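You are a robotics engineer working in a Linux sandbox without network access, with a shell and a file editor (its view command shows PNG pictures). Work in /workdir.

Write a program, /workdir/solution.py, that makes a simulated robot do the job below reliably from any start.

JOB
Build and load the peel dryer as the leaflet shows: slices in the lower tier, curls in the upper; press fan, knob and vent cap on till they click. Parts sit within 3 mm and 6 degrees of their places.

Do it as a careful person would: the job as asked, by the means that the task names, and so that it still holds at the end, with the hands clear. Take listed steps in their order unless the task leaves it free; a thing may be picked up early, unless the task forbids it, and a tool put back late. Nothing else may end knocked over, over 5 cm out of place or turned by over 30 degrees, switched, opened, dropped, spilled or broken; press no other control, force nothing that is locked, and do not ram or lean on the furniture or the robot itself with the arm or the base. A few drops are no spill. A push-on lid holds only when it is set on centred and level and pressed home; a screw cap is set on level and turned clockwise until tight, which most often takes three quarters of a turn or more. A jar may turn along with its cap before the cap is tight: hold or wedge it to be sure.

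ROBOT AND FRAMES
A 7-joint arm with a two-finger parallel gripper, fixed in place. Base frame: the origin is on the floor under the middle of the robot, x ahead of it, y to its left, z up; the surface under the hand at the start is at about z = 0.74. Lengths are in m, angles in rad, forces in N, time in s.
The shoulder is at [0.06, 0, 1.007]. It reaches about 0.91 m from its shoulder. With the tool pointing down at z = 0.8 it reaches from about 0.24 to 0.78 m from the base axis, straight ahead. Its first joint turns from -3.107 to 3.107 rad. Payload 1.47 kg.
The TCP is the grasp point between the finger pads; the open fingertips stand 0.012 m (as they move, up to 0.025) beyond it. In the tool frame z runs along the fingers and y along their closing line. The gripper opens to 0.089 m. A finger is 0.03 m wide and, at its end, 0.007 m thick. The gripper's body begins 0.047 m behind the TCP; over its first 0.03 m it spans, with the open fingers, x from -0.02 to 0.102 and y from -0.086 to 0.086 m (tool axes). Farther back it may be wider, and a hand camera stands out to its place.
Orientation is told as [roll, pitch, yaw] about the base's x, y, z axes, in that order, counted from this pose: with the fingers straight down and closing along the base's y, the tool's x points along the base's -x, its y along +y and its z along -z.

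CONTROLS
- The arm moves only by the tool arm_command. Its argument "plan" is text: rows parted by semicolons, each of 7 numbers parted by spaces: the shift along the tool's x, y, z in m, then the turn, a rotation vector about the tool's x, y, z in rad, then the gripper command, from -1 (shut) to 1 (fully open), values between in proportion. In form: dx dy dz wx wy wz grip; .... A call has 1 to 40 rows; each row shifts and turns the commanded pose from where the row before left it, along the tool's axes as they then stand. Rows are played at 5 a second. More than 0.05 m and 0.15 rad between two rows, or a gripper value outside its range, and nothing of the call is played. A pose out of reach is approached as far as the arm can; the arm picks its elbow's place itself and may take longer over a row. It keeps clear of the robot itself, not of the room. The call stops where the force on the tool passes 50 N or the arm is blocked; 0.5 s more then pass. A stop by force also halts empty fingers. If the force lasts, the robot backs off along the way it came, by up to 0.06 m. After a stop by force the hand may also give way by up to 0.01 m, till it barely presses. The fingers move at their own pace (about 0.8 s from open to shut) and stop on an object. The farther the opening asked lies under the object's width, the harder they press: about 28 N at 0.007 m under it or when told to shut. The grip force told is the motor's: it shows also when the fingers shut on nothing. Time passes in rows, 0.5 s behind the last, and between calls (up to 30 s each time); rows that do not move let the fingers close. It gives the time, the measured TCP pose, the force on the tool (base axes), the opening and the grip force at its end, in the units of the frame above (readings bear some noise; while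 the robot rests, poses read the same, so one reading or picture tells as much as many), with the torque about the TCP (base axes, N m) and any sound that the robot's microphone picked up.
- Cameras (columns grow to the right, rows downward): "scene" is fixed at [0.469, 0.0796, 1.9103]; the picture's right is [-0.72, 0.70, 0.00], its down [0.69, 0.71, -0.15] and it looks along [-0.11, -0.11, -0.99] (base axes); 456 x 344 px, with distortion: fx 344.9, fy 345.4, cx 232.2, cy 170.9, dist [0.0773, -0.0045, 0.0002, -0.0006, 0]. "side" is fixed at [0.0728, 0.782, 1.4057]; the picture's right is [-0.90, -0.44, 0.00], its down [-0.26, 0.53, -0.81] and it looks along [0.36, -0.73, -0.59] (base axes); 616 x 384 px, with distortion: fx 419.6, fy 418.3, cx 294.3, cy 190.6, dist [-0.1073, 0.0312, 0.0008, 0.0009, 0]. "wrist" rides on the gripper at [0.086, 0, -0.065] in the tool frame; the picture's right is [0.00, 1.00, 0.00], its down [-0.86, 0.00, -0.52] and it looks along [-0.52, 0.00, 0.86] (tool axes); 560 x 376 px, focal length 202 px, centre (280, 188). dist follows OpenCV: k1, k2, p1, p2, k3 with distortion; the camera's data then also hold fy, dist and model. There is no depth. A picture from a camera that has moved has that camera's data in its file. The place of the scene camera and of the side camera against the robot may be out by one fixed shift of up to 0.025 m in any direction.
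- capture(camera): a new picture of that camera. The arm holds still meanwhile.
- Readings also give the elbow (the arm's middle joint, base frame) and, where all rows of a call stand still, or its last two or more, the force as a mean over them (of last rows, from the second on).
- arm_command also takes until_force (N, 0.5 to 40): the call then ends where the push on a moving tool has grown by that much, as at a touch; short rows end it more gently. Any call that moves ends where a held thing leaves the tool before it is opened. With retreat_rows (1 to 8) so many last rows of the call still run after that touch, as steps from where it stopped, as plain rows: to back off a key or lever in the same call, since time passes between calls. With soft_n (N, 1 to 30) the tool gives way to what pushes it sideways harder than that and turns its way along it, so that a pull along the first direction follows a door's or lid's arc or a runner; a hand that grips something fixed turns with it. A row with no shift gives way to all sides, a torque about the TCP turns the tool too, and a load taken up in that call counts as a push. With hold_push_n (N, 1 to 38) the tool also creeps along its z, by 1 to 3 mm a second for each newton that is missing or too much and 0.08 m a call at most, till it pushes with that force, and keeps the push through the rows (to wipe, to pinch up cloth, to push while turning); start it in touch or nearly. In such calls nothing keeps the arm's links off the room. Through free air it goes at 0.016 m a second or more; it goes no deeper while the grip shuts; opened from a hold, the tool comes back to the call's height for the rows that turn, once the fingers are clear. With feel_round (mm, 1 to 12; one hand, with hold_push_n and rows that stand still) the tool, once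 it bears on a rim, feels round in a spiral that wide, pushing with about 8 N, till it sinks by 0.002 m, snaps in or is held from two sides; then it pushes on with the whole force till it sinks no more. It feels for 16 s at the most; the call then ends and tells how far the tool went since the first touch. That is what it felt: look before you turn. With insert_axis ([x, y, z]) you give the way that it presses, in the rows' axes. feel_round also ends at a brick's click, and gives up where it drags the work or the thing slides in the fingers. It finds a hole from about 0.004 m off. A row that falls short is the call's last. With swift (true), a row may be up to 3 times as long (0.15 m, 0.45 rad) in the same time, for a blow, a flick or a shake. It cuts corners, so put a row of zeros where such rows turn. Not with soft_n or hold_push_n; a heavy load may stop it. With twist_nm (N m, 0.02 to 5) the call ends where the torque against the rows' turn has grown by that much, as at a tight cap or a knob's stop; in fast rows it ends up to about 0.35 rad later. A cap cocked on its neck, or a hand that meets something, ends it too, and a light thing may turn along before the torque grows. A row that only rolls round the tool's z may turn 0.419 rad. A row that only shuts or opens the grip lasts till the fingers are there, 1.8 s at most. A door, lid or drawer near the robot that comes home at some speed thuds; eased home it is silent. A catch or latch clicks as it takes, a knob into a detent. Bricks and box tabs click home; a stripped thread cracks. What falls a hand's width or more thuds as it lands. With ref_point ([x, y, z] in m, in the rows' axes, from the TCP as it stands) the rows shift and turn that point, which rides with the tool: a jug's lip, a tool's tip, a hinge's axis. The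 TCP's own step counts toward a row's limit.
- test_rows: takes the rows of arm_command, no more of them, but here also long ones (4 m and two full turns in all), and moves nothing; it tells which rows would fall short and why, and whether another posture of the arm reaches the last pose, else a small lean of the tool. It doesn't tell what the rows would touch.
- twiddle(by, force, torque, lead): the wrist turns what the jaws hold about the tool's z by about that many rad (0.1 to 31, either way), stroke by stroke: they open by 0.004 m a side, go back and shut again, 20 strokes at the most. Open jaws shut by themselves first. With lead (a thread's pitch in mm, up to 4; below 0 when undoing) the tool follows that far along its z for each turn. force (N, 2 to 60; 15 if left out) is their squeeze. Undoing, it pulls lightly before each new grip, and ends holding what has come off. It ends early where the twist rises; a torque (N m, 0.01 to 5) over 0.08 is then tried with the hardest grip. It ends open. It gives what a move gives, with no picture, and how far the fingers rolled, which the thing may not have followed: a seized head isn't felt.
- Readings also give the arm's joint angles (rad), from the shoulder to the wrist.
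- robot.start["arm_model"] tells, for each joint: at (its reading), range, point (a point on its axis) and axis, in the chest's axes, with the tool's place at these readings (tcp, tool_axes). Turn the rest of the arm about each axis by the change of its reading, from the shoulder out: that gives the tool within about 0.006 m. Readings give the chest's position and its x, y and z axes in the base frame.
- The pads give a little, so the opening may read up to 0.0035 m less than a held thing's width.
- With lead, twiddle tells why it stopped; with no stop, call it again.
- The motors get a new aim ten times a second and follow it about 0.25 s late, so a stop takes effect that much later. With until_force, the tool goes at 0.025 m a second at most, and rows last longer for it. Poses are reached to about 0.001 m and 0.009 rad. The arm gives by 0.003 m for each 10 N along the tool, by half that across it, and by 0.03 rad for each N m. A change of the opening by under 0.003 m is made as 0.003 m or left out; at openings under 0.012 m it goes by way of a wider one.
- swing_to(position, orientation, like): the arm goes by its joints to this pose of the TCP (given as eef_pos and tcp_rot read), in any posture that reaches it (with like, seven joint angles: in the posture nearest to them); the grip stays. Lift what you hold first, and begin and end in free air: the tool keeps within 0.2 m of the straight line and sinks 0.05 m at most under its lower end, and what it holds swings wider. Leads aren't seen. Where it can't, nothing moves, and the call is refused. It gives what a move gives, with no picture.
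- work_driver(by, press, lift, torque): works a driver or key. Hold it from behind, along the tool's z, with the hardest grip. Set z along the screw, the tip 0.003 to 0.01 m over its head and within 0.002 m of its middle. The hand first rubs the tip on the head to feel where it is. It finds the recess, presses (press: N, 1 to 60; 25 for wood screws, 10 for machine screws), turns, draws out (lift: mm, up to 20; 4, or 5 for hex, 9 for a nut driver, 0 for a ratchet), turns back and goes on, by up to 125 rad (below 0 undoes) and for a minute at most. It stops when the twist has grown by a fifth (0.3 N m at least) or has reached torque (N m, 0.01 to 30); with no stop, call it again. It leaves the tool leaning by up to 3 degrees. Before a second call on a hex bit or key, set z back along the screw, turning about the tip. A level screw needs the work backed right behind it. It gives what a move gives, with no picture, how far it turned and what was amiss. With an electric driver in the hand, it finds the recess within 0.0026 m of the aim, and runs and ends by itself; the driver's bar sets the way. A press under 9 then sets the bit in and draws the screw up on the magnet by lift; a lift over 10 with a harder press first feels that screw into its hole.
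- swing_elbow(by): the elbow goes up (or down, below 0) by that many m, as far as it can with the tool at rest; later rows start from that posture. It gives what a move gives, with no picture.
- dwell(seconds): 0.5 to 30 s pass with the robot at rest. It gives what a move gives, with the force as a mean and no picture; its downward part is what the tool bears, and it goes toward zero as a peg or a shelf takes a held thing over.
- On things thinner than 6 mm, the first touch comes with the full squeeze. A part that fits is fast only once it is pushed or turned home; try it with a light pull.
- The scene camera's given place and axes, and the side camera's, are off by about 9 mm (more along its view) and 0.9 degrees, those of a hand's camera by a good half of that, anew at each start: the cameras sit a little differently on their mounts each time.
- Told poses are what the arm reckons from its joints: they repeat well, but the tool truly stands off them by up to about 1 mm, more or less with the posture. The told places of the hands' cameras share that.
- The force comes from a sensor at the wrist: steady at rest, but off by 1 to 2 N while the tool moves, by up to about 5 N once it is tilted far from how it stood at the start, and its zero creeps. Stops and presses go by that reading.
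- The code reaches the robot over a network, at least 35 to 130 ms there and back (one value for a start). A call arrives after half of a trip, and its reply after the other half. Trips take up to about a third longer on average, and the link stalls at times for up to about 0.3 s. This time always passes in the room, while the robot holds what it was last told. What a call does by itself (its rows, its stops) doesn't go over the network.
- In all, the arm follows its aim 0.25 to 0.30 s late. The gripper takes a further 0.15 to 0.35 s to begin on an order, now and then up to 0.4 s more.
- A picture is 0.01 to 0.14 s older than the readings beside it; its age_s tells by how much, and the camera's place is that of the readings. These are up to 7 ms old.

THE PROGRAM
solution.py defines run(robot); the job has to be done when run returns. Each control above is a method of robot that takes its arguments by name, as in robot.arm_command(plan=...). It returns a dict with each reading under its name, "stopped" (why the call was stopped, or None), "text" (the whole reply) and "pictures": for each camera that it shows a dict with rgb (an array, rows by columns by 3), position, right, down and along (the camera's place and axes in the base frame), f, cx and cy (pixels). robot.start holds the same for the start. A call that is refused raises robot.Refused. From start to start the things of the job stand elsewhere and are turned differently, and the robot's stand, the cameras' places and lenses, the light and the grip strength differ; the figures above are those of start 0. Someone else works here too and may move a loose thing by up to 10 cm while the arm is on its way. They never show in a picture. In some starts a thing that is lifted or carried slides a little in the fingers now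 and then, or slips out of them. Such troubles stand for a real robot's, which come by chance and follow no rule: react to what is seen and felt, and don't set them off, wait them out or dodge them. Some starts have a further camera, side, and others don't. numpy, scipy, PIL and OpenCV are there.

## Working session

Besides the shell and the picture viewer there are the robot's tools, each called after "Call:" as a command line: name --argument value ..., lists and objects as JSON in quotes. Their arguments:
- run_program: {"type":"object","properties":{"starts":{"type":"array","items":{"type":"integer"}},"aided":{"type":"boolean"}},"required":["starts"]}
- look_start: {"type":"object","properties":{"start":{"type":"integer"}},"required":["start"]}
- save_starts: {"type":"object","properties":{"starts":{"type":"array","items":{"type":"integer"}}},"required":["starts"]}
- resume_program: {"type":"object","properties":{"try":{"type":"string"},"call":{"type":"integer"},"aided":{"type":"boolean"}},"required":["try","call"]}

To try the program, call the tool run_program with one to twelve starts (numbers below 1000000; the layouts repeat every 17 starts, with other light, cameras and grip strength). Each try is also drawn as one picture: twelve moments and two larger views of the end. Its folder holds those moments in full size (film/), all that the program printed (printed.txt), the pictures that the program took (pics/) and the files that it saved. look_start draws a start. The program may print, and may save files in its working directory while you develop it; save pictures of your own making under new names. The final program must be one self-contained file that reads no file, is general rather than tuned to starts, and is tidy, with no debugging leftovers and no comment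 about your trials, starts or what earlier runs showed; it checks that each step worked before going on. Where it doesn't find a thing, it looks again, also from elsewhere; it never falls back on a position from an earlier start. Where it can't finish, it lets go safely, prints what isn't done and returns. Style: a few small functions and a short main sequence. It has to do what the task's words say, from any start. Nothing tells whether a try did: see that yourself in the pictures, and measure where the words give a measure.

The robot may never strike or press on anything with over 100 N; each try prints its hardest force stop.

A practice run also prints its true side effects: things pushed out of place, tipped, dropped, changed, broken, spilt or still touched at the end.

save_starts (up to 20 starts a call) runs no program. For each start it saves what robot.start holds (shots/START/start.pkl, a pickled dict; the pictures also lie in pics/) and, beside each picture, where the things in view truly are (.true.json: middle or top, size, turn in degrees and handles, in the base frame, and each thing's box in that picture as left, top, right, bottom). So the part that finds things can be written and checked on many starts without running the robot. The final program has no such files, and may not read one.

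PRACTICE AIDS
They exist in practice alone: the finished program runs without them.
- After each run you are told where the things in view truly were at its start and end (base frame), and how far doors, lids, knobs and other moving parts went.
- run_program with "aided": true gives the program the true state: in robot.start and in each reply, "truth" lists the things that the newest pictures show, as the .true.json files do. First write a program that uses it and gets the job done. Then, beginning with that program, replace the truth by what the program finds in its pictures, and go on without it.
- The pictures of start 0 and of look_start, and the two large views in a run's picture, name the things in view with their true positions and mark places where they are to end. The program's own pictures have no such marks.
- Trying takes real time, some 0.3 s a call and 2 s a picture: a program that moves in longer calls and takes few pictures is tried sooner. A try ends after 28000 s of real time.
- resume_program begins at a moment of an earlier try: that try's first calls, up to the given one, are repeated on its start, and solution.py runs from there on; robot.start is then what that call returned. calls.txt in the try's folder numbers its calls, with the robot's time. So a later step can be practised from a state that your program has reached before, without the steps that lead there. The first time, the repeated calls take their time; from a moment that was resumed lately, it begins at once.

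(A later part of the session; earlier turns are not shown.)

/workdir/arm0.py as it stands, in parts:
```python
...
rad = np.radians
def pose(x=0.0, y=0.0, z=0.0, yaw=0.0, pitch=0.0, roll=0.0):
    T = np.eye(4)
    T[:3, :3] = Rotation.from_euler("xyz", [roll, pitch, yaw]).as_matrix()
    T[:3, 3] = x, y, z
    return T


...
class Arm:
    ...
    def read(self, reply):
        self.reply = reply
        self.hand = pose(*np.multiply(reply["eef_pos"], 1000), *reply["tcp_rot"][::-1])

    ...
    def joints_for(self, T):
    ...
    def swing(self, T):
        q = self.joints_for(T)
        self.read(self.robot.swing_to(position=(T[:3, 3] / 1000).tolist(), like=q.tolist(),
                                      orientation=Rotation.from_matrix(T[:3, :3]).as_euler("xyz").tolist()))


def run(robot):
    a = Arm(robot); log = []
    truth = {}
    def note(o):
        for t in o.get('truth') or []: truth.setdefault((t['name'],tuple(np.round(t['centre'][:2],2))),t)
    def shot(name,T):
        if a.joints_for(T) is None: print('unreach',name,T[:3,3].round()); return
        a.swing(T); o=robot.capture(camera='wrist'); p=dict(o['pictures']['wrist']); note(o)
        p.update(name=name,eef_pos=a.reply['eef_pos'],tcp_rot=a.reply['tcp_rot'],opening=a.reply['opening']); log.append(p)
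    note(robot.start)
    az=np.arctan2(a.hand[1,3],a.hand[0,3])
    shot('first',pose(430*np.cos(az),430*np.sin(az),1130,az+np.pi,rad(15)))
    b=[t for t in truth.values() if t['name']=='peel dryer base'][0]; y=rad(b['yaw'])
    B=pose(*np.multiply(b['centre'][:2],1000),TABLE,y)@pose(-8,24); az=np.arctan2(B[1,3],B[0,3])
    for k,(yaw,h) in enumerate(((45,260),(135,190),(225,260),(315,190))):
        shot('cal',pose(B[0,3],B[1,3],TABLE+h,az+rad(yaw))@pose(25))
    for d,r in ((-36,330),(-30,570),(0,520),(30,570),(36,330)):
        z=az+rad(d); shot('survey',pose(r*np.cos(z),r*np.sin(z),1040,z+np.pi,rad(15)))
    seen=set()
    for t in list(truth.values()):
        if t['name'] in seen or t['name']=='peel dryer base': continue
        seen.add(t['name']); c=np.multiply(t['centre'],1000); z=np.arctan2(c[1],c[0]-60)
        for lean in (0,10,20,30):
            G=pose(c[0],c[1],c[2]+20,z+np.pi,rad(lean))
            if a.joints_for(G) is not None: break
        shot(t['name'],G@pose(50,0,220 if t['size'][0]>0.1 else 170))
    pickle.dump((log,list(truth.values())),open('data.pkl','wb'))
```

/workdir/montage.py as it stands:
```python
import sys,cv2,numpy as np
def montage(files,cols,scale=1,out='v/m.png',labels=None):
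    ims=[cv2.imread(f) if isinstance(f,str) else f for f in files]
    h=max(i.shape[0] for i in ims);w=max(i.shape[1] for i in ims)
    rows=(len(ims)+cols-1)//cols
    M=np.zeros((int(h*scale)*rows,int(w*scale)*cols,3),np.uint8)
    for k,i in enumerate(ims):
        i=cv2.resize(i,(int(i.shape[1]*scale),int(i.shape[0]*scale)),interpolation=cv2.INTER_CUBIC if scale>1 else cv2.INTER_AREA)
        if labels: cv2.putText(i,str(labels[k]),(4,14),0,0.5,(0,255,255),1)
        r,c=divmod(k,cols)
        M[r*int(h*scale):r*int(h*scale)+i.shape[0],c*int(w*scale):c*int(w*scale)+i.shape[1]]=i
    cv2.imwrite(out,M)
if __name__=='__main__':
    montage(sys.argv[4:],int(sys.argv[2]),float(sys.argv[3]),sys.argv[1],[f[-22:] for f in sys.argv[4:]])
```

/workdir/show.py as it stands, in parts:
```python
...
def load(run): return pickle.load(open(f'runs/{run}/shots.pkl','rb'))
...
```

View /workdir/runs/011_start1/film.png

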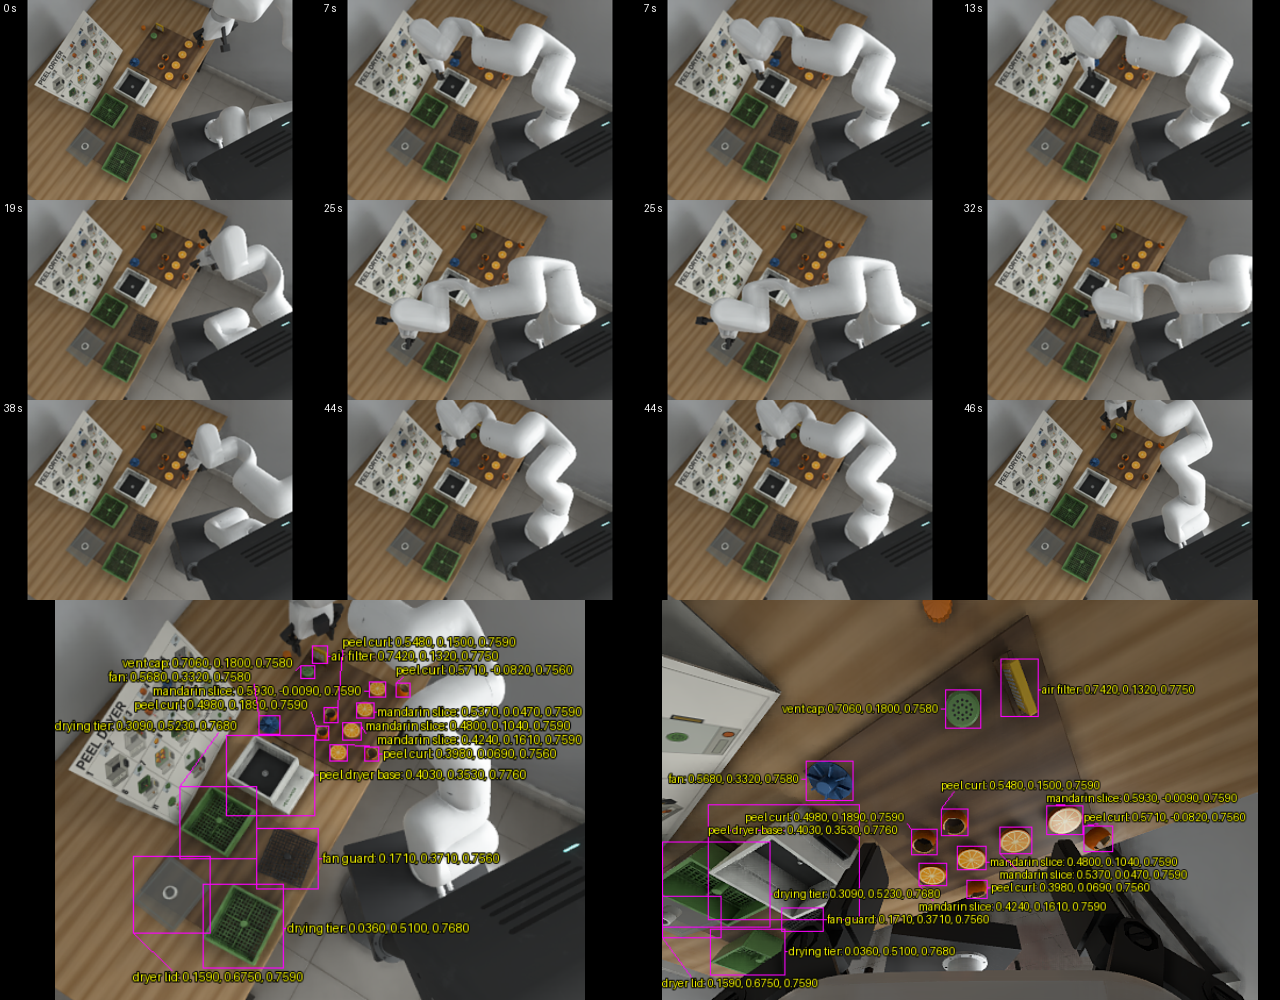

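```bash
cd /workdir
python - <<'E'
s=open('arm0.py').read()
s=s.replace("for d,r in ((-36,330),(-30,570),(0,520),(30,570),(36,330)):","for d,r,t in ((-32,430,0),(-27,600,20),(0,520,15),(27,600,20),(32,430,0)):").replace("1040,z+np.pi,rad(15))","1040,z+np.pi,rad(t))")
s=s.replace("a.swing(T); o=","try: a.swing(T)\n        except robot.Refused: print('refused',name,a.joints_for(T)); return\n        o=")
open('arm0.py','w').write(s)
E
cp arm0.py solution.py
```

```text
(no output)
```

Call:
run_program --starts '[17,19,20,23,9,10,11,12,13,14,15,16]' --aided true

```text
start 17: the program ran to its end; ended at 46 s after 36 calls; force stops 0; side effects: none; picture: runs/012_start17/film.png
truly, at the start (base frame, m): peel dryer base middle [0.44, -0.029, 0.776], turned -88.0 degrees; air filter middle [0.568, -0.431, 0.775], turned -90.0 degrees; fan guard middle [0.351, 0.175, 0.756], turned -94.0 degrees; drying tier middle [0.362, 0.344, 0.768], turned -94.0 degrees; mandarin slice middle [0.363, -0.186, 0.759], turned -90.0 degrees; mandarin slice middle [0.363, -0.266, 0.759], turned -90.0 degrees; mandarin slice middle [0.363, -0.346, 0.759], turned -90.0 degrees; mandarin slice middle [0.363, -0.426, 0.759], turned -90.0 degrees; drying tier middle [0.521, 0.164, 0.768], turned -94.0 degrees; peel curl middle [0.426, -0.196, 0.759], turned -1.0 degrees; peel curl middle [0.296, -0.288, 0.759], turned 116.0 degrees; peel curl middle [0.497, -0.335, 0.759], turned -44.0 degrees; peel curl middle [0.432, -0.415, 0.759], turned -52.0 degrees; dryer lid middle [0.53, 0.377, 0.759], turned 8.0 degrees; fan middle [0.676, -0.332, 0.75], turned 19.0 degrees; vent cap middle [0.736, -0.41, 0.75], turned 69.0 degrees
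truly, at the end (base frame, m): peel dryer base middle [0.44, -0.029, 0.776], turned -88.0 degrees; air filter middle [0.568, -0.431, 0.775], turned -90.0 degrees; fan guard middle [0.351, 0.175, 0.756], turned -94.0 degrees; drying tier middle [0.362, 0.344, 0.768], turned -94.0 degrees; mandarin slice middle [0.363, -0.186, 0.759], turned -90.0 degrees; mandarin slice middle [0.363, -0.266, 0.759], turned -90.0 degrees; mandarin slice middle [0.363, -0.346, 0.759], turned -90.0 degrees; mandarin slice middle [0.363, -0.426, 0.759], turned -90.0 degrees; drying tier middle [0.521, 0.164, 0.768], turned -94.0 degrees; peel curl middle [0.426, -0.196, 0.759], turned -1.0 degrees; peel curl middle [0.296, -0.288, 0.759], turned 116.0 degrees; peel curl middle [0.497, -0.335, 0.759], turned -44.0 degrees; peel curl middle [0.432, -0.415, 0.759], turned -52.0 degrees; dryer lid middle [0.53, 0.377, 0.759], turned 8.0 degrees; fan middle [0.676, -0.332, 0.75], turned 19.0 degrees; vent cap middle [0.736, -0.41, 0.75], turned 69.0 degrees

start 19: the program ran to its end; ended at 46 s after 36 calls; force stops 0; side effects: none; picture: runs/012_start19/film.png
truly, at the start (base frame, m): peel dryer base middle [0.53, 0.006, 0.776], turned -92.0 degrees; air filter middle [0.618, -0.381, 0.775], turned -90.0 degrees; fan guard middle [0.372, 0.197, 0.756], turned -10.0 degrees; drying tier middle [0.394, 0.438, 0.768], turned 25.0 degrees; mandarin slice middle [0.413, -0.136, 0.759], turned -90.0 degrees; mandarin slice middle [0.413, -0.216, 0.759], turned -90.0 degrees; mandarin slice middle [0.413, -0.296, 0.759], turned -90.0 degrees; mandarin slice middle [0.413, -0.376, 0.759], turned -90.0 degrees; drying tier middle [0.589, 0.209, 0.768], turned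 -90.0 degrees; peel curl middle [0.549, -0.211, 0.759], turned -79.0 degrees; peel curl middle [0.351, -0.329, 0.759], turned -85.0 degrees; peel curl middle [0.49, -0.276, 0.759], turned 70.0 degrees; peel curl middle [0.491, -0.363, 0.759], turned -163.0 degrees; dryer lid middle [0.635, 0.394, 0.759], turned 77.0 degrees; fan middle [0.562, -0.14, 0.758], turned 7.0 degrees; vent cap middle [0.782, -0.281, 0.75], turned 97.0 degrees
truly, at the end (base frame, m): peel dryer base middle [0.53, 0.006, 0.776], turned -92.0 degrees; air filter middle [0.618, -0.381, 0.775], turned -90.0 degrees; fan guard middle [0.372, 0.197, 0.756], turned -10.0 degrees; drying tier middle [0.394, 0.438, 0.768], turned 25.0 degrees; mandarin slice middle [0.413, -0.136, 0.759], turned -90.0 degrees; mandarin slice middle [0.413, -0.216, 0.759], turned -90.0 degrees; mandarin slice middle [0.413, -0.296, 0.759], turned -90.0 degrees; mandarin slice middle [0.413, -0.376, 0.759], turned -90.0 degrees; drying tier middle [0.589, 0.209, 0.768], turned -90.0 degrees; peel curl middle [0.549, -0.211, 0.759], turned -79.0 degrees; peel curl middle [0.351, -0.329, 0.759], turned -85.0 degrees; peel curl middle [0.49, -0.276, 0.759], turned 70.0 degrees; peel curl middle [0.491, -0.363, 0.759], turned -163.0 degrees; dryer lid middle [0.635, 0.394, 0.759], turned 77.0 degrees; fan middle [0.562, -0.14, 0.758], turned 7.0 degrees; vent cap middle [0.782, -0.281, 0.75], turned 97.0 degrees

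start 20: the program ran to its end; ended at 48 s after 36 calls; force stops 0; side effects: none; picture: runs/012_start20/film.png
truly, at the start (base frame, m): peel dryer base middle [0.422, 0.018, 0.776], turned -89.0 degrees; air filter middle [0.568, -0.381, 0.775], turned -90.0 degrees; fan guard middle [0.367, 0.196, 0.756], turned -91.0 degrees; drying tier middle [0.325, 0.395, 0.768], turned -91.0 degrees; mandarin slice middle [0.363, -0.136, 0.759], turned -90.0 degrees; mandarin slice middle [0.363, -0.216, 0.759], turned -90.0 degrees; mandarin slice middle [0.363, -0.296, 0.759], turned -90.0 degrees; mandarin slice middle [0.363, -0.376, 0.759], turned -90.0 degrees; drying tier middle [0.537, 0.193, 0.768], turned -91.0 degrees; peel curl middle [0.296, -0.249, 0.759], turned -32.0 degrees; peel curl middle [0.469, -0.216, 0.759], turned -20.0 degrees; peel curl middle [0.481, -0.281, 0.759], turned -97.0 degrees; peel curl middle [0.482, -0.39, 0.759], turned 74.0 degrees; dryer lid middle [0.612, 0.373, 0.759], turned 84.0 degrees; fan middle [0.704, -0.287, 0.75], turned -149.0 degrees; vent cap middle [0.548, -0.27, 0.758], turned -170.0 degrees
truly, at the end (base frame, m): peel dryer base middle [0.422, 0.018, 0.776], turned -89.0 degrees; air filter middle [0.568, -0.381, 0.775], turned -90.0 degrees; fan guard middle [0.367, 0.196, 0.756], turned -91.0 degrees; drying tier middle [0.325, 0.395, 0.768], turned -91.0 degrees; mandarin slice middle [0.363, -0.136, 0.759], turned -90.0 degrees; mandarin slice middle [0.363, -0.216, 0.759], turned -90.0 degrees; mandarin slice middle [0.363, -0.296, 0.759], turned -90.0 degrees; mandarin slice middle [0.363, -0.376, 0.759], turned -90.0 degrees; drying tier middle [0.537, 0.193, 0.768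], turned -91.0 degrees; peel curl middle [0.296, -0.249, 0.759], turned -32.0 degrees; peel curl middle [0.469, -0.216, 0.759], turned -20.0 degrees; peel curl middle [0.481, -0.281, 0.759], turned -97.0 degrees; peel curl middle [0.482, -0.39, 0.759], turned 74.0 degrees; dryer lid middle [0.612, 0.373, 0.759], turned 84.0 degrees; fan middle [0.704, -0.287, 0.75], turned -149.0 degrees; vent cap middle [0.548, -0.27, 0.758], turned -170.0 degrees

start 23: the program ran to its end; ended at 46 s after 36 calls; force stops 0; side effects: none; picture: runs/012_start23/film.png
truly, at the start (base frame, m): peel dryer base middle [0.485, -0.035, 0.776], turned -90.0 degrees; air filter middle [0.555, -0.427, 0.775], turned -89.0 degrees; fan guard middle [0.367, 0.151, 0.756], turned 80.0 degrees; drying tier middle [0.346, 0.331, 0.768], turned -87.0 degrees; mandarin slice middle [0.348, -0.185, 0.759], turned -89.0 degrees; mandarin slice middle [0.348, -0.265, 0.759], turned -89.0 degrees; mandarin slice middle [0.349, -0.345, 0.759], turned -89.0 degrees; mandarin slice middle [0.35, -0.425, 0.759], turned -89.0 degrees; drying tier middle [0.526, 0.171, 0.768], turned -87.0 degrees; peel curl middle [0.418, -0.175, 0.759], turned -58.0 degrees; peel curl middle [0.468, -0.281, 0.759], turned 159.0 degrees; peel curl middle [0.474, -0.35, 0.759], turned -104.0 degrees; peel curl middle [0.47, -0.455, 0.759], turned 115.0 degrees; dryer lid middle [0.511, 0.369, 0.759], turned 173.0 degrees; fan middle [0.665, -0.347, 0.75], turned -110.0 degrees; vent cap middle [0.546, -0.184, 0.758], turned 21.0 degrees
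truly, at the end (base frame, m): peel dryer base middle [0.485, -0.035, 0.776], turned -90.0 degrees; air filter middle [0.555, -0.427, 0.775], turned -89.0 degrees; fan guard middle [0.367, 0.151, 0.756], turned 80.0 degrees; drying tier middle [0.346, 0.331, 0.768], turned -87.0 degrees; mandarin slice middle [0.348, -0.185, 0.759], turned -89.0 degrees; mandarin slice middle [0.348, -0.265, 0.759], turned -89.0 degrees; mandarin slice middle [0.349, -0.345, 0.759], turned -89.0 degrees; mandarin slice middle [0.35, -0.425, 0.759], turned -89.0 degrees; drying tier middle [0.526, 0.171, 0.768], turned -87.0 degrees; peel curl middle [0.418, -0.175, 0.759], turned -58.0 degrees; peel curl middle [0.468, -0.281, 0.759], turned 159.0 degrees; peel curl middle [0.474, -0.35, 0.759], turned -104.0 degrees; peel curl middle [0.47, -0.455, 0.759], turned 115.0 degrees; dryer lid middle [0.511, 0.369, 0.759], turned 173.0 degrees; fan middle [0.665, -0.347, 0.75], turned -110.0 degrees; vent cap middle [0.546, -0.184, 0.758], turned 21.0 degrees

start 9: the program ran to its end; ended at 47 s after 36 calls; force stops 0; side effects: none; picture: runs/012_start9/film.png
truly, at the start (base frame, m): peel dryer base middle [0.525, 0.06, 0.776], turned -90.0 degrees; air filter middle [0.569, -0.325, 0.775], turned -89.0 degrees; fan guard middle [0.374, 0.257, 0.756], turned -90.0 degrees; drying tier middle [0.349, 0.478, 0.768], turned -45.0 degrees; mandarin slice middle [0.362, -0.082, 0.759], turned -89.0 degrees; mandarin slice middle [0.363, -0.162, 0.759], turned -89.0 degrees; mandarin slice middle [0.364, -0.242, 0.759], turned -89.0 degrees; mandarin slice middle [0.364, -0.322, 0.759], turned -89.0 degrees; drying tier middle [0.522, 0.248, 0.768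], turned -90.0 degrees; peel curl middle [0.286, -0.083, 0.757], turned -97.0 degrees; peel curl middle [0.467, -0.121, 0.759], turned 3.0 degrees; peel curl middle [0.475, -0.182, 0.759], turned -144.0 degrees; peel curl middle [0.297, -0.183, 0.759], turned -5.0 degrees; dryer lid middle [0.576, 0.453, 0.759], turned 136.0 degrees; fan middle [0.596, -0.104, 0.758], turned 2.0 degrees; vent cap middle [0.59, -0.173, 0.758], turned 4.0 degrees
truly, at the end (base frame, m): peel dryer base middle [0.525, 0.06, 0.776], turned -90.0 degrees; air filter middle [0.569, -0.325, 0.775], turned -89.0 degrees; fan guard middle [0.374, 0.257, 0.756], turned -90.0 degrees; drying tier middle [0.349, 0.478, 0.768], turned -45.0 degrees; mandarin slice middle [0.362, -0.082, 0.759], turned -89.0 degrees; mandarin slice middle [0.363, -0.162, 0.759], turned -89.0 degrees; mandarin slice middle [0.364, -0.242, 0.759], turned -89.0 degrees; mandarin slice middle [0.364, -0.322, 0.759], turned -89.0 degrees; drying tier middle [0.522, 0.248, 0.768], turned -90.0 degrees; peel curl middle [0.286, -0.083, 0.757], turned -97.0 degrees; peel curl middle [0.467, -0.121, 0.759], turned 3.0 degrees; peel curl middle [0.475, -0.182, 0.759], turned -144.0 degrees; peel curl middle [0.297, -0.183, 0.759], turned -5.0 degrees; dryer lid middle [0.576, 0.453, 0.759], turned 136.0 degrees; fan middle [0.596, -0.104, 0.758], turned 2.0 degrees; vent cap middle [0.59, -0.173, 0.758], turned 4.0 degrees

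start 10: the program ran to its end; ended at 49 s after 36 calls; force stops 0; side effects: none; picture: runs/012_start10/film.png
truly, at the start (base frame, m): peel dryer base middle [0.487, -0.045, 0.776], turned -89.0 degrees; air filter middle [0.568, -0.431, 0.775], turned -90.0 degrees; fan guard middle [0.33, 0.136, 0.756], turned 85.0 degrees; drying tier middle [0.367, 0.357, 0.768], turned 107.0 degrees; mandarin slice middle [0.363, -0.186, 0.759], turned -90.0 degrees; mandarin slice middle [0.363, -0.266, 0.759], turned -90.0 degrees; mandarin slice middle [0.363, -0.346, 0.759], turned -90.0 degrees; mandarin slice middle [0.363, -0.426, 0.759], turned -90.0 degrees; drying tier middle [0.538, 0.151, 0.768], turned -90.0 degrees; peel curl middle [0.438, -0.424, 0.759], turned 9.0 degrees; peel curl middle [0.487, -0.24, 0.759], turned 33.0 degrees; peel curl middle [0.468, -0.345, 0.759], turned 50.0 degrees; peel curl middle [0.283, -0.252, 0.756], turned -51.0 degrees; dryer lid middle [0.549, 0.328, 0.759], turned 5.0 degrees; fan middle [0.731, -0.344, 0.75], turned 178.0 degrees; vent cap middle [0.587, -0.247, 0.758], turned -93.0 degrees
truly, at the end (base frame, m): peel dryer base middle [0.487, -0.045, 0.776], turned -89.0 degrees; air filter middle [0.568, -0.431, 0.775], turned -90.0 degrees; fan guard middle [0.33, 0.136, 0.756], turned 85.0 degrees; drying tier middle [0.367, 0.357, 0.768], turned 107.0 degrees; mandarin slice middle [0.363, -0.186, 0.759], turned -90.0 degrees; mandarin slice middle [0.363, -0.266, 0.759], turned -90.0 degrees; mandarin slice middle [0.363, -0.346, 0.759], turned -90.0 degrees; mandarin slice middle [0.363, -0.426, 0.759], turned -90.0 degrees; drying tier middle [0.538, 0.151, 0.768], turned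 -90.0 degrees; peel curl middle [0.438, -0.424, 0.759], turned 9.0 degrees; peel curl middle [0.487, -0.24, 0.759], turned 33.0 degrees; peel curl middle [0.468, -0.345, 0.759], turned 50.0 degrees; peel curl middle [0.283, -0.252, 0.756], turned -51.0 degrees; dryer lid middle [0.549, 0.328, 0.759], turned 5.0 degrees; fan middle [0.731, -0.344, 0.75], turned 178.0 degrees; vent cap middle [0.587, -0.247, 0.758], turned -93.0 degrees

start 11: the program ran to its end; ended at 43 s after 35 calls; force stops 0; side effects: none; picture: runs/012_start11/film.png
truly, at the start (base frame, m): peel dryer base middle [0.428, -0.028, 0.776], turned -88.0 degrees; air filter middle [0.518, -0.431, 0.775], turned -90.0 degrees; fan guard middle [0.32, 0.172, 0.756], turned -88.0 degrees; drying tier middle [0.315, 0.341, 0.768], turned -88.0 degrees; mandarin slice middle [0.313, -0.186, 0.759], turned -90.0 degrees; mandarin slice middle [0.313, -0.266, 0.759], turned -90.0 degrees; mandarin slice middle [0.313, -0.346, 0.759], turned -90.0 degrees; mandarin slice middle [0.313, -0.426, 0.759], turned -90.0 degrees; drying tier middle [0.49, 0.177, 0.768], turned -88.0 degrees; peel curl middle [0.423, -0.154, 0.759], turned -139.0 degrees; peel curl middle [0.234, -0.246, 0.757], turned 21.0 degrees; peel curl middle [0.418, -0.346, 0.759], turned 50.0 degrees; peel curl middle [0.443, -0.423, 0.759], turned -158.0 degrees; dryer lid middle [0.517, 0.373, 0.759], turned 150.0 degrees; fan middle [0.533, -0.197, 0.758], turned -9.0 degrees; vent cap middle [0.682, -0.294, 0.75], turned 178.0 degrees
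truly, at the end (base frame, m): peel dryer base middle [0.428, -0.028, 0.776], turned -88.0 degrees; air filter middle [0.518, -0.431, 0.775], turned -90.0 degrees; fan guard middle [0.32, 0.172, 0.756], turned -88.0 degrees; drying tier middle [0.315, 0.341, 0.768], turned -88.0 degrees; mandarin slice middle [0.313, -0.186, 0.759], turned -90.0 degrees; mandarin slice middle [0.313, -0.266, 0.759], turned -90.0 degrees; mandarin slice middle [0.313, -0.346, 0.759], turned -90.0 degrees; mandarin slice middle [0.313, -0.426, 0.759], turned -90.0 degrees; drying tier middle [0.49, 0.177, 0.768], turned -88.0 degrees; peel curl middle [0.423, -0.154, 0.759], turned -139.0 degrees; peel curl middle [0.234, -0.246, 0.757], turned 21.0 degrees; peel curl middle [0.418, -0.346, 0.759], turned 50.0 degrees; peel curl middle [0.443, -0.423, 0.759], turned -158.0 degrees; dryer lid middle [0.517, 0.373, 0.759], turned 150.0 degrees; fan middle [0.533, -0.197, 0.758], turned -9.0 degrees; vent cap middle [0.682, -0.294, 0.75], turned 178.0 degrees
refused mandarin slice [-6.33922972e-01 -7.34553611e-01  0.00000000e+00  2.71009918e+00
  1.30674283e-05  1.16609450e+00 -3.96186663e-06]

start 12: the program ran to its end; ended at 47 s after 36 calls; force stops 0; side effects: none; picture: runs/012_start12/film.png
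truly, at the start (base frame, m): peel dryer base middle [0.466, -0.092, 0.776], turned -89.0 degrees; air filter middle [0.568, -0.481, 0.775], turned -90.0 degrees; fan guard middle [0.364, 0.085, 0.756], turned -87.0 degrees; drying tier middle [0.341, 0.259, 0.768], turned 27.0 degrees; mandarin slice middle [0.363, -0.236, 0.759], turned -90.0 degrees; mandarin slice middle [0.363, -0.316, 0.759], turned -90.0 degrees; mandarin slice middle [0.363, -0.396, 0.759], turned -90.0 degrees; mandarin slice middle [0.363, -0.476, 0.759], turned -90.0 degrees; drying tier middle [0.533, 0.094, 0.768], turned -87.0 degrees; peel curl middle [0.284, -0.475, 0.757], turned 14.0 degrees; peel curl middle [0.293, -0.346, 0.759], turned 39.0 degrees; peel curl middle [0.468, -0.395, 0.759], turned 50.0 degrees; peel curl middle [0.455, -0.472, 0.759], turned -3.0 degrees; dryer lid middle [0.537, 0.285, 0.759], turned 171.0 degrees; fan middle [0.542, -0.239, 0.758], turned -107.0 degrees; vent cap middle [0.694, -0.358, 0.75], turned 172.0 degrees
truly, at the end (base frame, m): peel dryer base middle [0.466, -0.092, 0.776], turned -89.0 degrees; air filter middle [0.568, -0.481, 0.775], turned -90.0 degrees; fan guard middle [0.364, 0.085, 0.756], turned -87.0 degrees; drying tier middle [0.341, 0.259, 0.768], turned 27.0 degrees; mandarin slice middle [0.363, -0.236, 0.759], turned -90.0 degrees; mandarin slice middle [0.363, -0.316, 0.759], turned -90.0 degrees; mandarin slice middle [0.363, -0.396, 0.759], turned -90.0 degrees; mandarin slice middle [0.363, -0.476, 0.759], turned -90.0 degrees; drying tier middle [0.533, 0.094, 0.768], turned -87.0 degrees; peel curl middle [0.284, -0.475, 0.757], turned 14.0 degrees; peel curl middle [0.293, -0.346, 0.759], turned 39.0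 degrees; peel curl middle [0.468, -0.395, 0.759], turned 50.0 degrees; peel curl middle [0.455, -0.472, 0.759], turned -3.0 degrees; dryer lid middle [0.537, 0.285, 0.759], turned 171.0 degrees; fan middle [0.542, -0.239, 0.758], turned -107.0 degrees; vent cap middle [0.694, -0.358, 0.75], turned 172.0 degrees

start 13: the program ran to its end; ended at 42 s after 36 calls; force stops 0; side effects: none; picture: runs/012_start13/film.png
truly, at the start (base frame, m): peel dryer base middle [0.474, 0.353, 0.776], turned -45.0 degrees; air filter middle [0.812, 0.132, 0.775], turned -45.0 degrees; fan guard middle [0.257, 0.4, 0.756], turned -41.0 degrees; drying tier middle [0.129, 0.513, 0.768], turned -41.0 degrees; mandarin slice middle [0.494, 0.161, 0.759], turned -45.0 degrees; mandarin slice middle [0.551, 0.104, 0.759], turned -45.0 degrees; mandarin slice middle [0.607, 0.047, 0.759], turned -45.0 degrees; mandarin slice middle [0.664, -0.009, 0.759], turned -45.0 degrees; drying tier middle [0.369, 0.528, 0.768], turned -41.0 degrees; peel curl middle [0.561, 0.206, 0.759], turned -117.0 degrees; peel curl middle [0.625, 0.178, 0.759], turned 25.0 degrees; peel curl middle [0.491, 0.047, 0.756], turned -103.0 degrees; peel curl middle [0.75, 0.052, 0.759], turned 76.0 degrees; dryer lid middle [0.227, 0.683, 0.759], turned 74.0 degrees; fan middle [0.643, 0.306, 0.758], turned -45.0 degrees; vent cap middle [0.69, 0.212, 0.758], turned 14.0 degrees
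truly, at the end (base frame, m): peel dryer base middle [0.474, 0.353, 0.776], turned -45.0 degrees; air filter middle [0.812, 0.132, 0.775], turned -45.0 degrees; fan guard middle [0.257, 0.4, 0.756], turned -41.0 degrees; drying tier middle [0.129, 0.513, 0.768], turned -41.0 degrees; mandarin slice middle [0.494, 0.161, 0.759], turned -45.0 degrees; mandarin slice middle [0.551, 0.104, 0.759], turned -45.0 degrees; mandarin slice middle [0.607, 0.047, 0.759], turned -45.0 degrees; mandarin slice middle [0.664, -0.009, 0.759], turned -45.0 degrees; drying tier middle [0.369, 0.528, 0.768], turned -41.0 degrees; peel curl middle [0.561, 0.206, 0.759], turned -117.0 degrees; peel curl middle [0.625, 0.178, 0.759], turned 25.0 degrees; peel curl middle [0.491, 0.047, 0.756], turned -103.0 degrees; peel curl middle [0.75, 0.052, 0.759], turned 76.0 degrees; dryer lid middle [0.227, 0.683, 0.759], turned 74.0 degrees; fan middle [0.643, 0.306, 0.758], turned -45.0 degrees; vent cap middle [0.69, 0.212, 0.758], turned 14.0 degrees

start 14: the program ran to its end; ended at 39 s after 36 calls; force stops 0; side effects: none; picture: runs/012_start14/film.png
truly, at the start (base frame, m): peel dryer base middle [0.394, 0.419, 0.776], turned -49.0 degrees; air filter middle [0.742, 0.203, 0.775], turned -45.0 degrees; fan guard middle [0.189, 0.473, 0.756], turned -45.0 degrees; drying tier middle [0.052, 0.64, 0.768], turned 84.0 degrees; mandarin slice middle [0.424, 0.231, 0.759], turned -45.0 degrees; mandarin slice middle [0.48, 0.175, 0.759], turned -45.0 degrees; mandarin slice middle [0.537, 0.118, 0.759], turned -45.0 degrees; mandarin slice middle [0.593, 0.062, 0.759], turned -45.0 degrees; drying tier middle [0.309, 0.593, 0.768], turned -45.0 degrees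; peel curl middle [0.478, 0.302, 0.759], turned -160.0 degrees; peel curl middle [0.533, 0.225, 0.759], turned 47.0 degrees; peel curl middle [0.584, 0.188, 0.759], turned 154.0 degrees; peel curl middle [0.557, -0.019, 0.755], turned -56.0 degrees; dryer lid middle [0.2, 0.782, 0.757], turned -128.0 degrees; fan middle [0.697, 0.245, 0.758], turned -131.0 degrees; vent cap middle [0.607, 0.262, 0.758], turned -78.0 degrees
truly, at the end (base frame, m): peel dryer base middle [0.394, 0.419, 0.776], turned -49.0 degrees; air filter middle [0.742, 0.203, 0.775], turned -45.0 degrees; fan guard middle [0.189, 0.473, 0.756], turned -45.0 degrees; drying tier middle [0.052, 0.64, 0.768], turned 84.0 degrees; mandarin slice middle [0.424, 0.231, 0.759], turned -45.0 degrees; mandarin slice middle [0.48, 0.175, 0.759], turned -45.0 degrees; mandarin slice middle [0.537, 0.118, 0.759], turned -45.0 degrees; mandarin slice middle [0.593, 0.062, 0.759], turned -45.0 degrees; drying tier middle [0.309, 0.593, 0.768], turned -45.0 degrees; peel curl middle [0.478, 0.302, 0.759], turned -160.0 degrees; peel curl middle [0.533, 0.225, 0.759], turned 47.0 degrees; peel curl middle [0.584, 0.188, 0.759], turned 154.0 degrees; peel curl middle [0.557, -0.019, 0.755], turned -56.0 degrees; dryer lid middle [0.2, 0.782, 0.757], turned -128.0 degrees; fan middle [0.697, 0.245, 0.758], turned -131.0 degrees; vent cap middle [0.607, 0.262, 0.758], turned -78.0 degrees

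start 15: the program ran to its end; ended at 48 s after 36 calls; force stops 0; side effects: none; picture: runs/012_start15/film.png
truly, at the start (base frame, m): peel dryer base middle [0.513, -0.091, 0.776], turned -91.0 degrees; air filter middle [0.56, -0.491, 0.775], turned -91.0 degrees; fan guard middle [0.343, 0.108, 0.756], turned -121.0 degrees; drying tier middle [0.396, 0.339, 0.768], turned -153.0 degrees; mandarin slice middle [0.359, -0.243, 0.759], turned -91.0 degrees; mandarin slice middle [0.358, -0.323, 0.759], turned -91.0 degrees; mandarin slice middle [0.357, -0.403, 0.759], turned -91.0 degrees; mandarin slice middle [0.355, -0.483, 0.759], turned -91.0 degrees; drying tier middle [0.543, 0.116, 0.768], turned -90.0 degrees; peel curl middle [0.494, -0.295, 0.759], turned 36.0 degrees; peel curl middle [0.291, -0.424, 0.759], turned -115.0 degrees; peel curl middle [0.284, -0.327, 0.757], turned 89.0 degrees; peel curl middle [0.293, -0.226, 0.759], turned 174.0 degrees; dryer lid middle [0.602, 0.293, 0.759], turned -19.0 degrees; fan middle [0.567, -0.248, 0.758], turned -91.0 degrees; vent cap middle [0.719, -0.391, 0.75], turned -121.0 degrees
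truly, at the end (base frame, m): peel dryer base middle [0.513, -0.091, 0.776], turned -91.0 degrees; air filter middle [0.56, -0.491, 0.775], turned -91.0 degrees; fan guard middle [0.343, 0.108, 0.756], turned -121.0 degrees; drying tier middle [0.396, 0.339, 0.768], turned -153.0 degrees; mandarin slice middle [0.359, -0.243, 0.759], turned -91.0 degrees; mandarin slice middle [0.358, -0.323, 0.759], turned -91.0 degrees; mandarin slice middle [0.357, -0.403, 0.759], turned -91.0 degrees; mandarin slice middle [0.355, -0.483, 0.759], turned -91.0 degrees; drying tier middle [0.543, 0.116, 0.768], turned -90.0 degrees; peel curl middle [0.494, -0.295, 0.759], turned 36.0 degrees; peel curl middle [0.291, -0.424, 0.759], turned -115.0 degrees; peel curl middle [0.284, -0.327, 0.757], turned 89.0 degrees; peel curl middle [0.293, -0.226, 0.759], turned 174.0 degrees; dryer lid middle [0.602, 0.293, 0.759], turned -19.0 degrees; fan middle [0.567, -0.248, 0.758], turned -91.0 degrees; vent cap middle [0.719, -0.391, 0.75], turned -121.0 degrees

start 16: the program ran to its end; ended at 44 s after 36 calls; force stops 0; side effects: none; picture: runs/012_start16/film.png
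truly, at the start (base frame, m): peel dryer base middle [0.474, -0.081, 0.776], turned -95.0 degrees; air filter middle [0.568, -0.481, 0.775], turned -90.0 degrees; fan guard middle [0.347, 0.135, 0.756], turned 92.0 degrees; drying tier middle [0.379, 0.296, 0.768], turned -96.0 degrees; mandarin slice middle [0.363, -0.236, 0.759], turned -90.0 degrees; mandarin slice middle [0.363, -0.316, 0.759], turned -90.0 degrees; mandarin slice middle [0.363, -0.396, 0.759], turned -90.0 degrees; mandarin slice middle [0.363, -0.476, 0.759], turned -90.0 degrees; drying tier middle [0.538, 0.101, 0.768], turned -90.0 degrees; peel curl middle [0.441, -0.384, 0.759], turned 180.0 degrees; peel curl middle [0.501, -0.302, 0.759], turned -134.0 degrees; peel curl middle [0.287, -0.204, 0.756], turned 133.0 degrees; peel curl middle [0.452, -0.492, 0.759], turned 75.0 degrees; dryer lid middle [0.596, 0.301, 0.758], turned -170.0 degrees; fan middle [0.591, -0.31, 0.758], turned -76.0 degrees; vent cap middle [0.735, -0.45, 0.75], turned 175.0 degrees
truly, at the end (base frame, m): peel dryer base middle [0.474, -0.081, 0.776], turned -95.0 degrees; air filter middle [0.568, -0.481, 0.775], turned -90.0 degrees; fan guard middle [0.347, 0.135, 0.756], turned 92.0 degrees; drying tier middle [0.379, 0.296, 0.768], turned -96.0 degrees; mandarin slice middle [0.363, -0.236, 0.759], turned -90.0 degrees; mandarin slice middle [0.363, -0.316, 0.759], turned -90.0 degrees; mandarin slice middle [0.363, -0.396, 0.759], turned -90.0 degrees; mandarin slice middle [0.363, -0.476, 0.759], turned -90.0 degrees; drying tier middle [0.538, 0.101, 0.768], turned -90.0 degrees; peel curl middle [0.441, -0.384, 0.759], turned 180.0 degrees; peel curl middle [0.501, -0.302, 0.759], turned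 -134.0 degrees; peel curl middle [0.287, -0.204, 0.756], turned 133.0 degrees; peel curl middle [0.452, -0.492, 0.759], turned 75.0 degrees; dryer lid middle [0.596, 0.301, 0.758], turned -170.0 degrees; fan middle [0.591, -0.31, 0.758], turned -76.0 degrees; vent cap middle [0.735, -0.45, 0.75], turned 175.0 degrees
```

```bash
cd /workdir
cat > data.py <<'E'
import glob,pickle,os
DATA={}
for f in sorted(glob.glob('/workdir/runs/01[12]_*/data.pkl')):
    n=int(f.split('start')[1].split('/')[0]); DATA[n]=pickle.load(open(f,'rb'))
DATA=dict(sorted(DATA.items(),key=lambda k:k[0]%17))
E
python -c "
from data import *
from montage import *
montage([D[0][0]['rgb'][...,::-1] for D in DATA.values()],4,0.8,'v/a.png',list(DATA))
"
```

```text
(no output)
```

View /workdir/v/a.png

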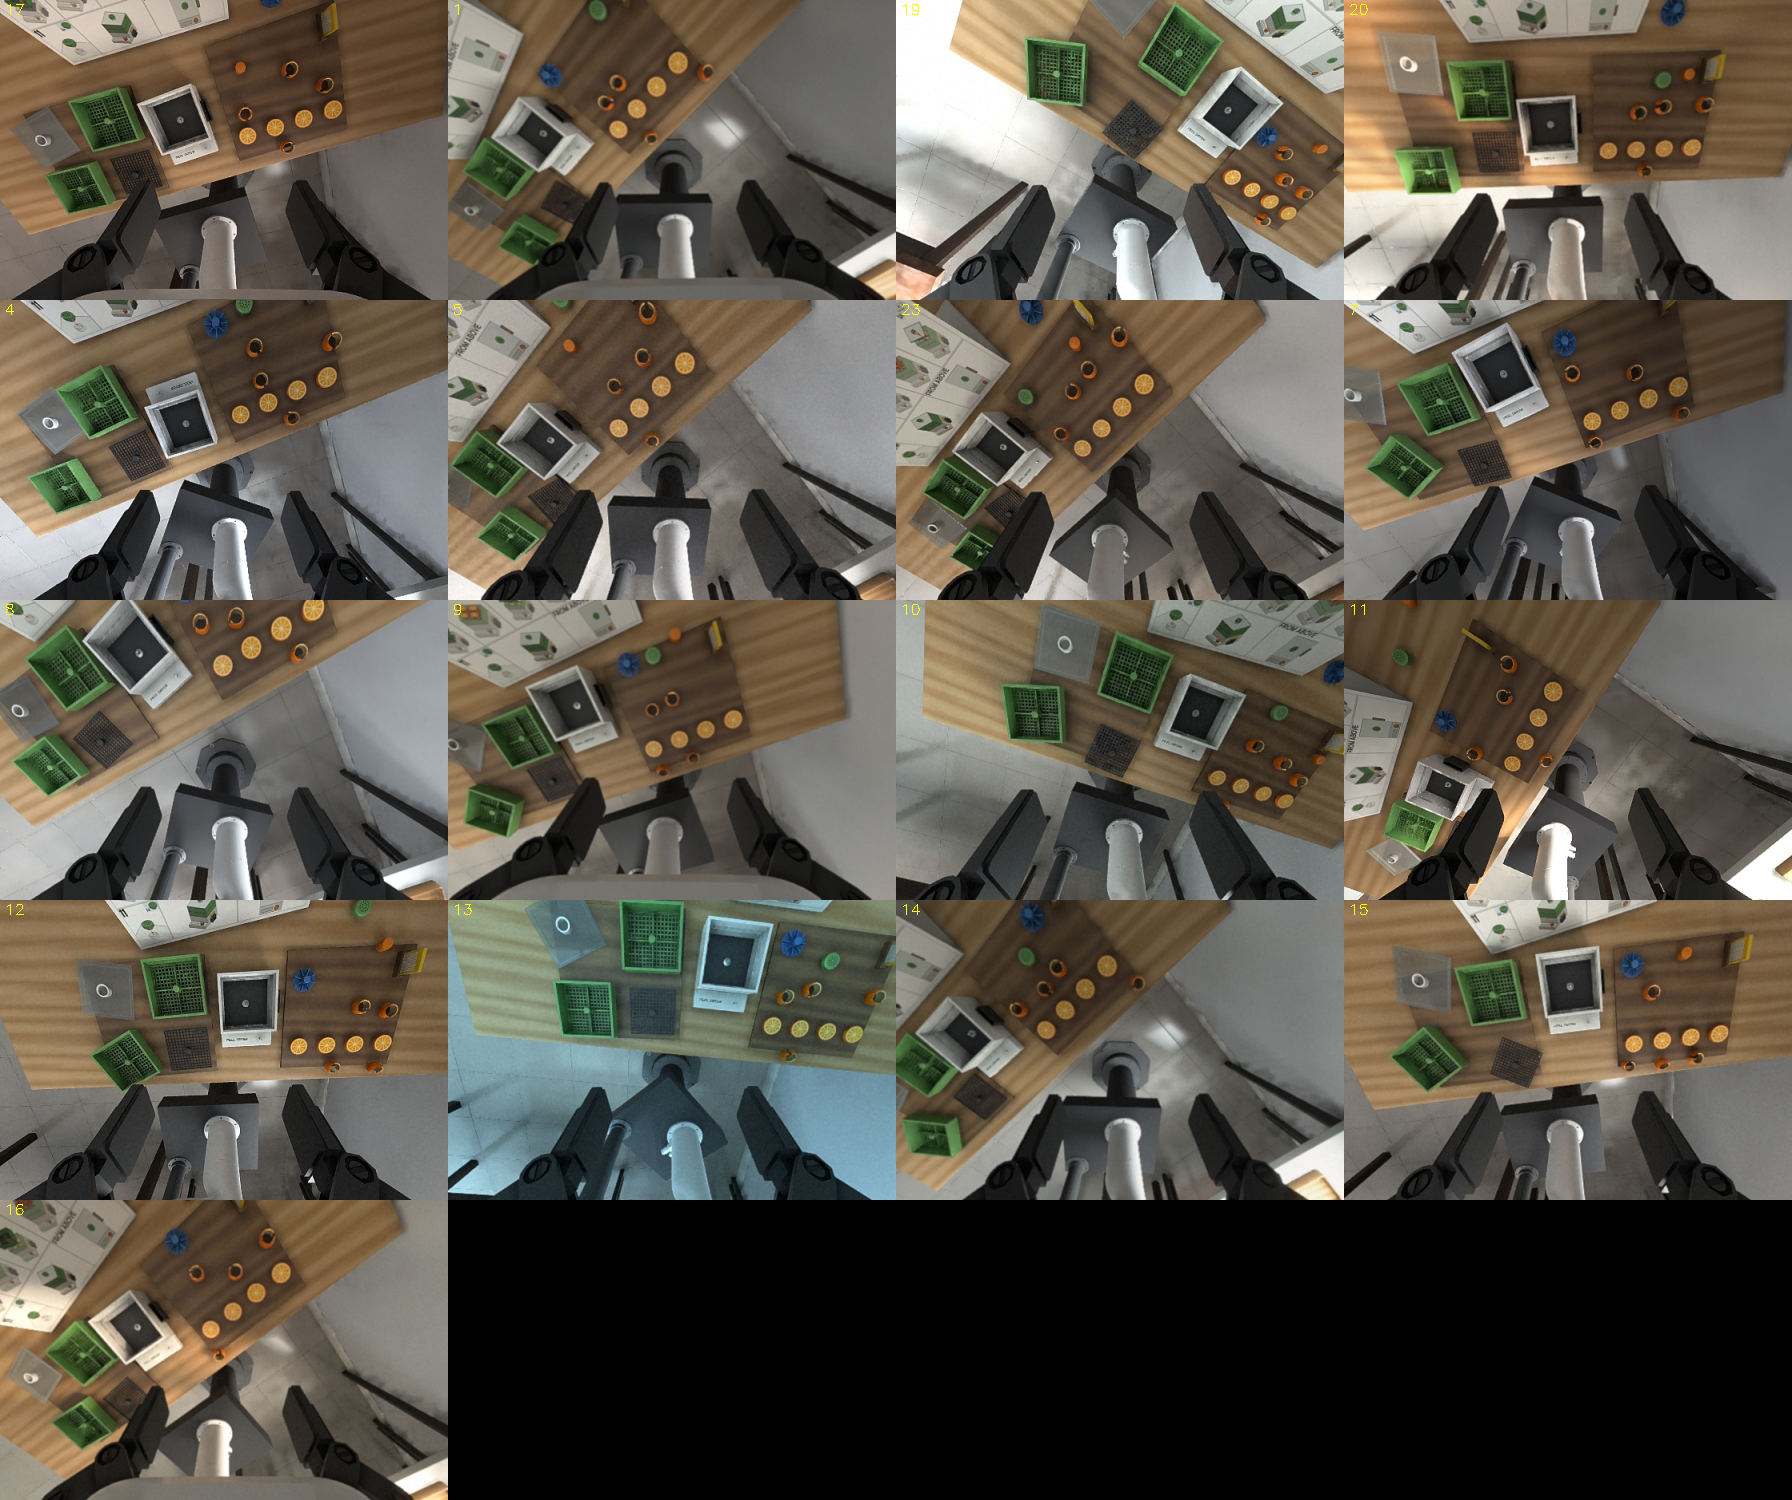

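```bash
cd /workdir && cat > t.py <<'E'
from data import *
exec(open('arm0.py').read())
for n,(L,T) in DATA.items():
    out=[]
    for p in L:
        H=pose(*np.multiply(p['eef_pos'],1000),*p['tcp_rot'][::-1])
        C=np.eye(4);C[:3,:3]=np.array([p['right'],p['down'],p['along']]).T;C[:3,3]=p['position']*1000
        Mn=np.linalg.inv(H)@C; out.append(np.r_[Mn[:3,3],np.degrees(np.arctan2(Mn[0,2],-Mn[2,2])),Mn[:3,0]])
    out=np.array(out)
    print(n,p['rgb'].shape,p['f'],p['cx'],p['cy'],p.get('fy'),p.get('dist'),out[1:5].mean(0).round(2),out[:,:4].std(0).round(2))
E
python t.py
```

```text
17 (376, 560, 3) 201.8 280.0 188.0 None None [-86.19   0.11  64.3   31.14   0.     1.     0.  ] [0.47 0.42 0.19 0.11]
1 (376, 560, 3) 201.8 280.0 188.0 None None [-8.642e+01  5.000e-02  6.435e+01  3.116e+01  0.000e+00  1.000e+00
  0.000e+00] [0.59 0.48 0.23 0.07]
19 (376, 560, 3) 201.8 280.0 188.0 None None [-86.37   0.13  64.49  31.1    0.     1.    -0.  ] [0.53 0.53 0.26 0.08]
20 (376, 560, 3) 201.8 280.0 188.0 None None [-8.624e+01 -5.000e-02  6.428e+01  3.116e+01  0.000e+00  1.000e+00
  0.000e+00] [0.58 0.62 0.35 0.08]
4 (376, 560, 3) 201.8 280.0 188.0 None None [-8.628e+01  5.000e-02  6.448e+01  3.115e+01 -0.000e+00  1.000e+00
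  0.000e+00] [0.47 0.49 0.22 0.06]
5 (376, 560, 3) 201.8 280.0 188.0 None None [-86.37  -0.24  64.4   31.12   0.     1.     0.  ] [0.46 0.59 0.33 0.06]
23 (376, 560, 3) 201.8 280.0 188.0 None None [-8.640e+01  3.000e-02  6.448e+01  3.115e+01  0.000e+00  1.000e+00
 -0.000e+00] [0.42 0.64 0.19 0.04]
7 (376, 560, 3) 201.8 280.0 188.0 None None [-8.645e+01 -1.000e-02  6.447e+01  3.117e+01 -0.000e+00  1.000e+00
  0.000e+00] [0.53 0.39 0.22 0.08]
8 (376, 560, 3) 201.8 280.0 188.0 None None [-8.635e+01 -8.000e-02  6.444e+01  3.117e+01 -0.000e+00  1.000e+00
  0.000e+00] [0.52 0.44 0.36 0.08]
9 (376, 560, 3) 201.8 280.0 188.0 None None [-8.636e+01 -4.000e-02  6.446e+01  3.117e+01  0.000e+00  1.000e+00
  0.000e+00] [0.56 0.52 0.18 0.08]
10 (376, 560, 3) 201.8 280.0 188.0 None None [-8.632e+01 -4.000e-02  6.449e+01  3.114e+01  0.000e+00  1.000e+00
 -0.000e+00] [0.4  0.39 0.23 0.05]
11 (376, 560, 3) 201.8 280.0 188.0 None None [-86.39   0.09  64.45  31.13   0.     1.    -0.  ] [0.42 0.35 0.17 0.08]
12 (376, 560, 3) 201.8 280.0 188.0 None None [-8.640e+01  3.000e-02  6.438e+01  3.115e+01  0.000e+00  1.000e+00
 -0.000e+00] [0.45 0.64 0.24 0.05]
13 (376, 560, 3) 201.8 280.0 188.0 None None [-86.26  -0.15  64.57  31.15   0.     1.    -0.  ] [0.47 0.6  0.2  0.08]
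14 (376, 560, 3) 201.8 280.0 188.0 None None [-86.33  -0.09  64.27  31.15   0.     1.     0.  ] [0.4  0.41 0.35 0.06]
15 (376, 560, 3) 201.8 280.0 188.0 None None [-86.37  -0.11  64.5   31.12  -0.     1.     0.  ] [0.3  0.35 0.15 0.06]
16 (376, 560, 3) 201.8 280.0 188.0 None None [-8.628e+01  7.000e-02  6.435e+01  3.120e+01  0.000e+00  1.000e+00
 -0.000e+00] [0.48 0.42 0.18 0.06]
```

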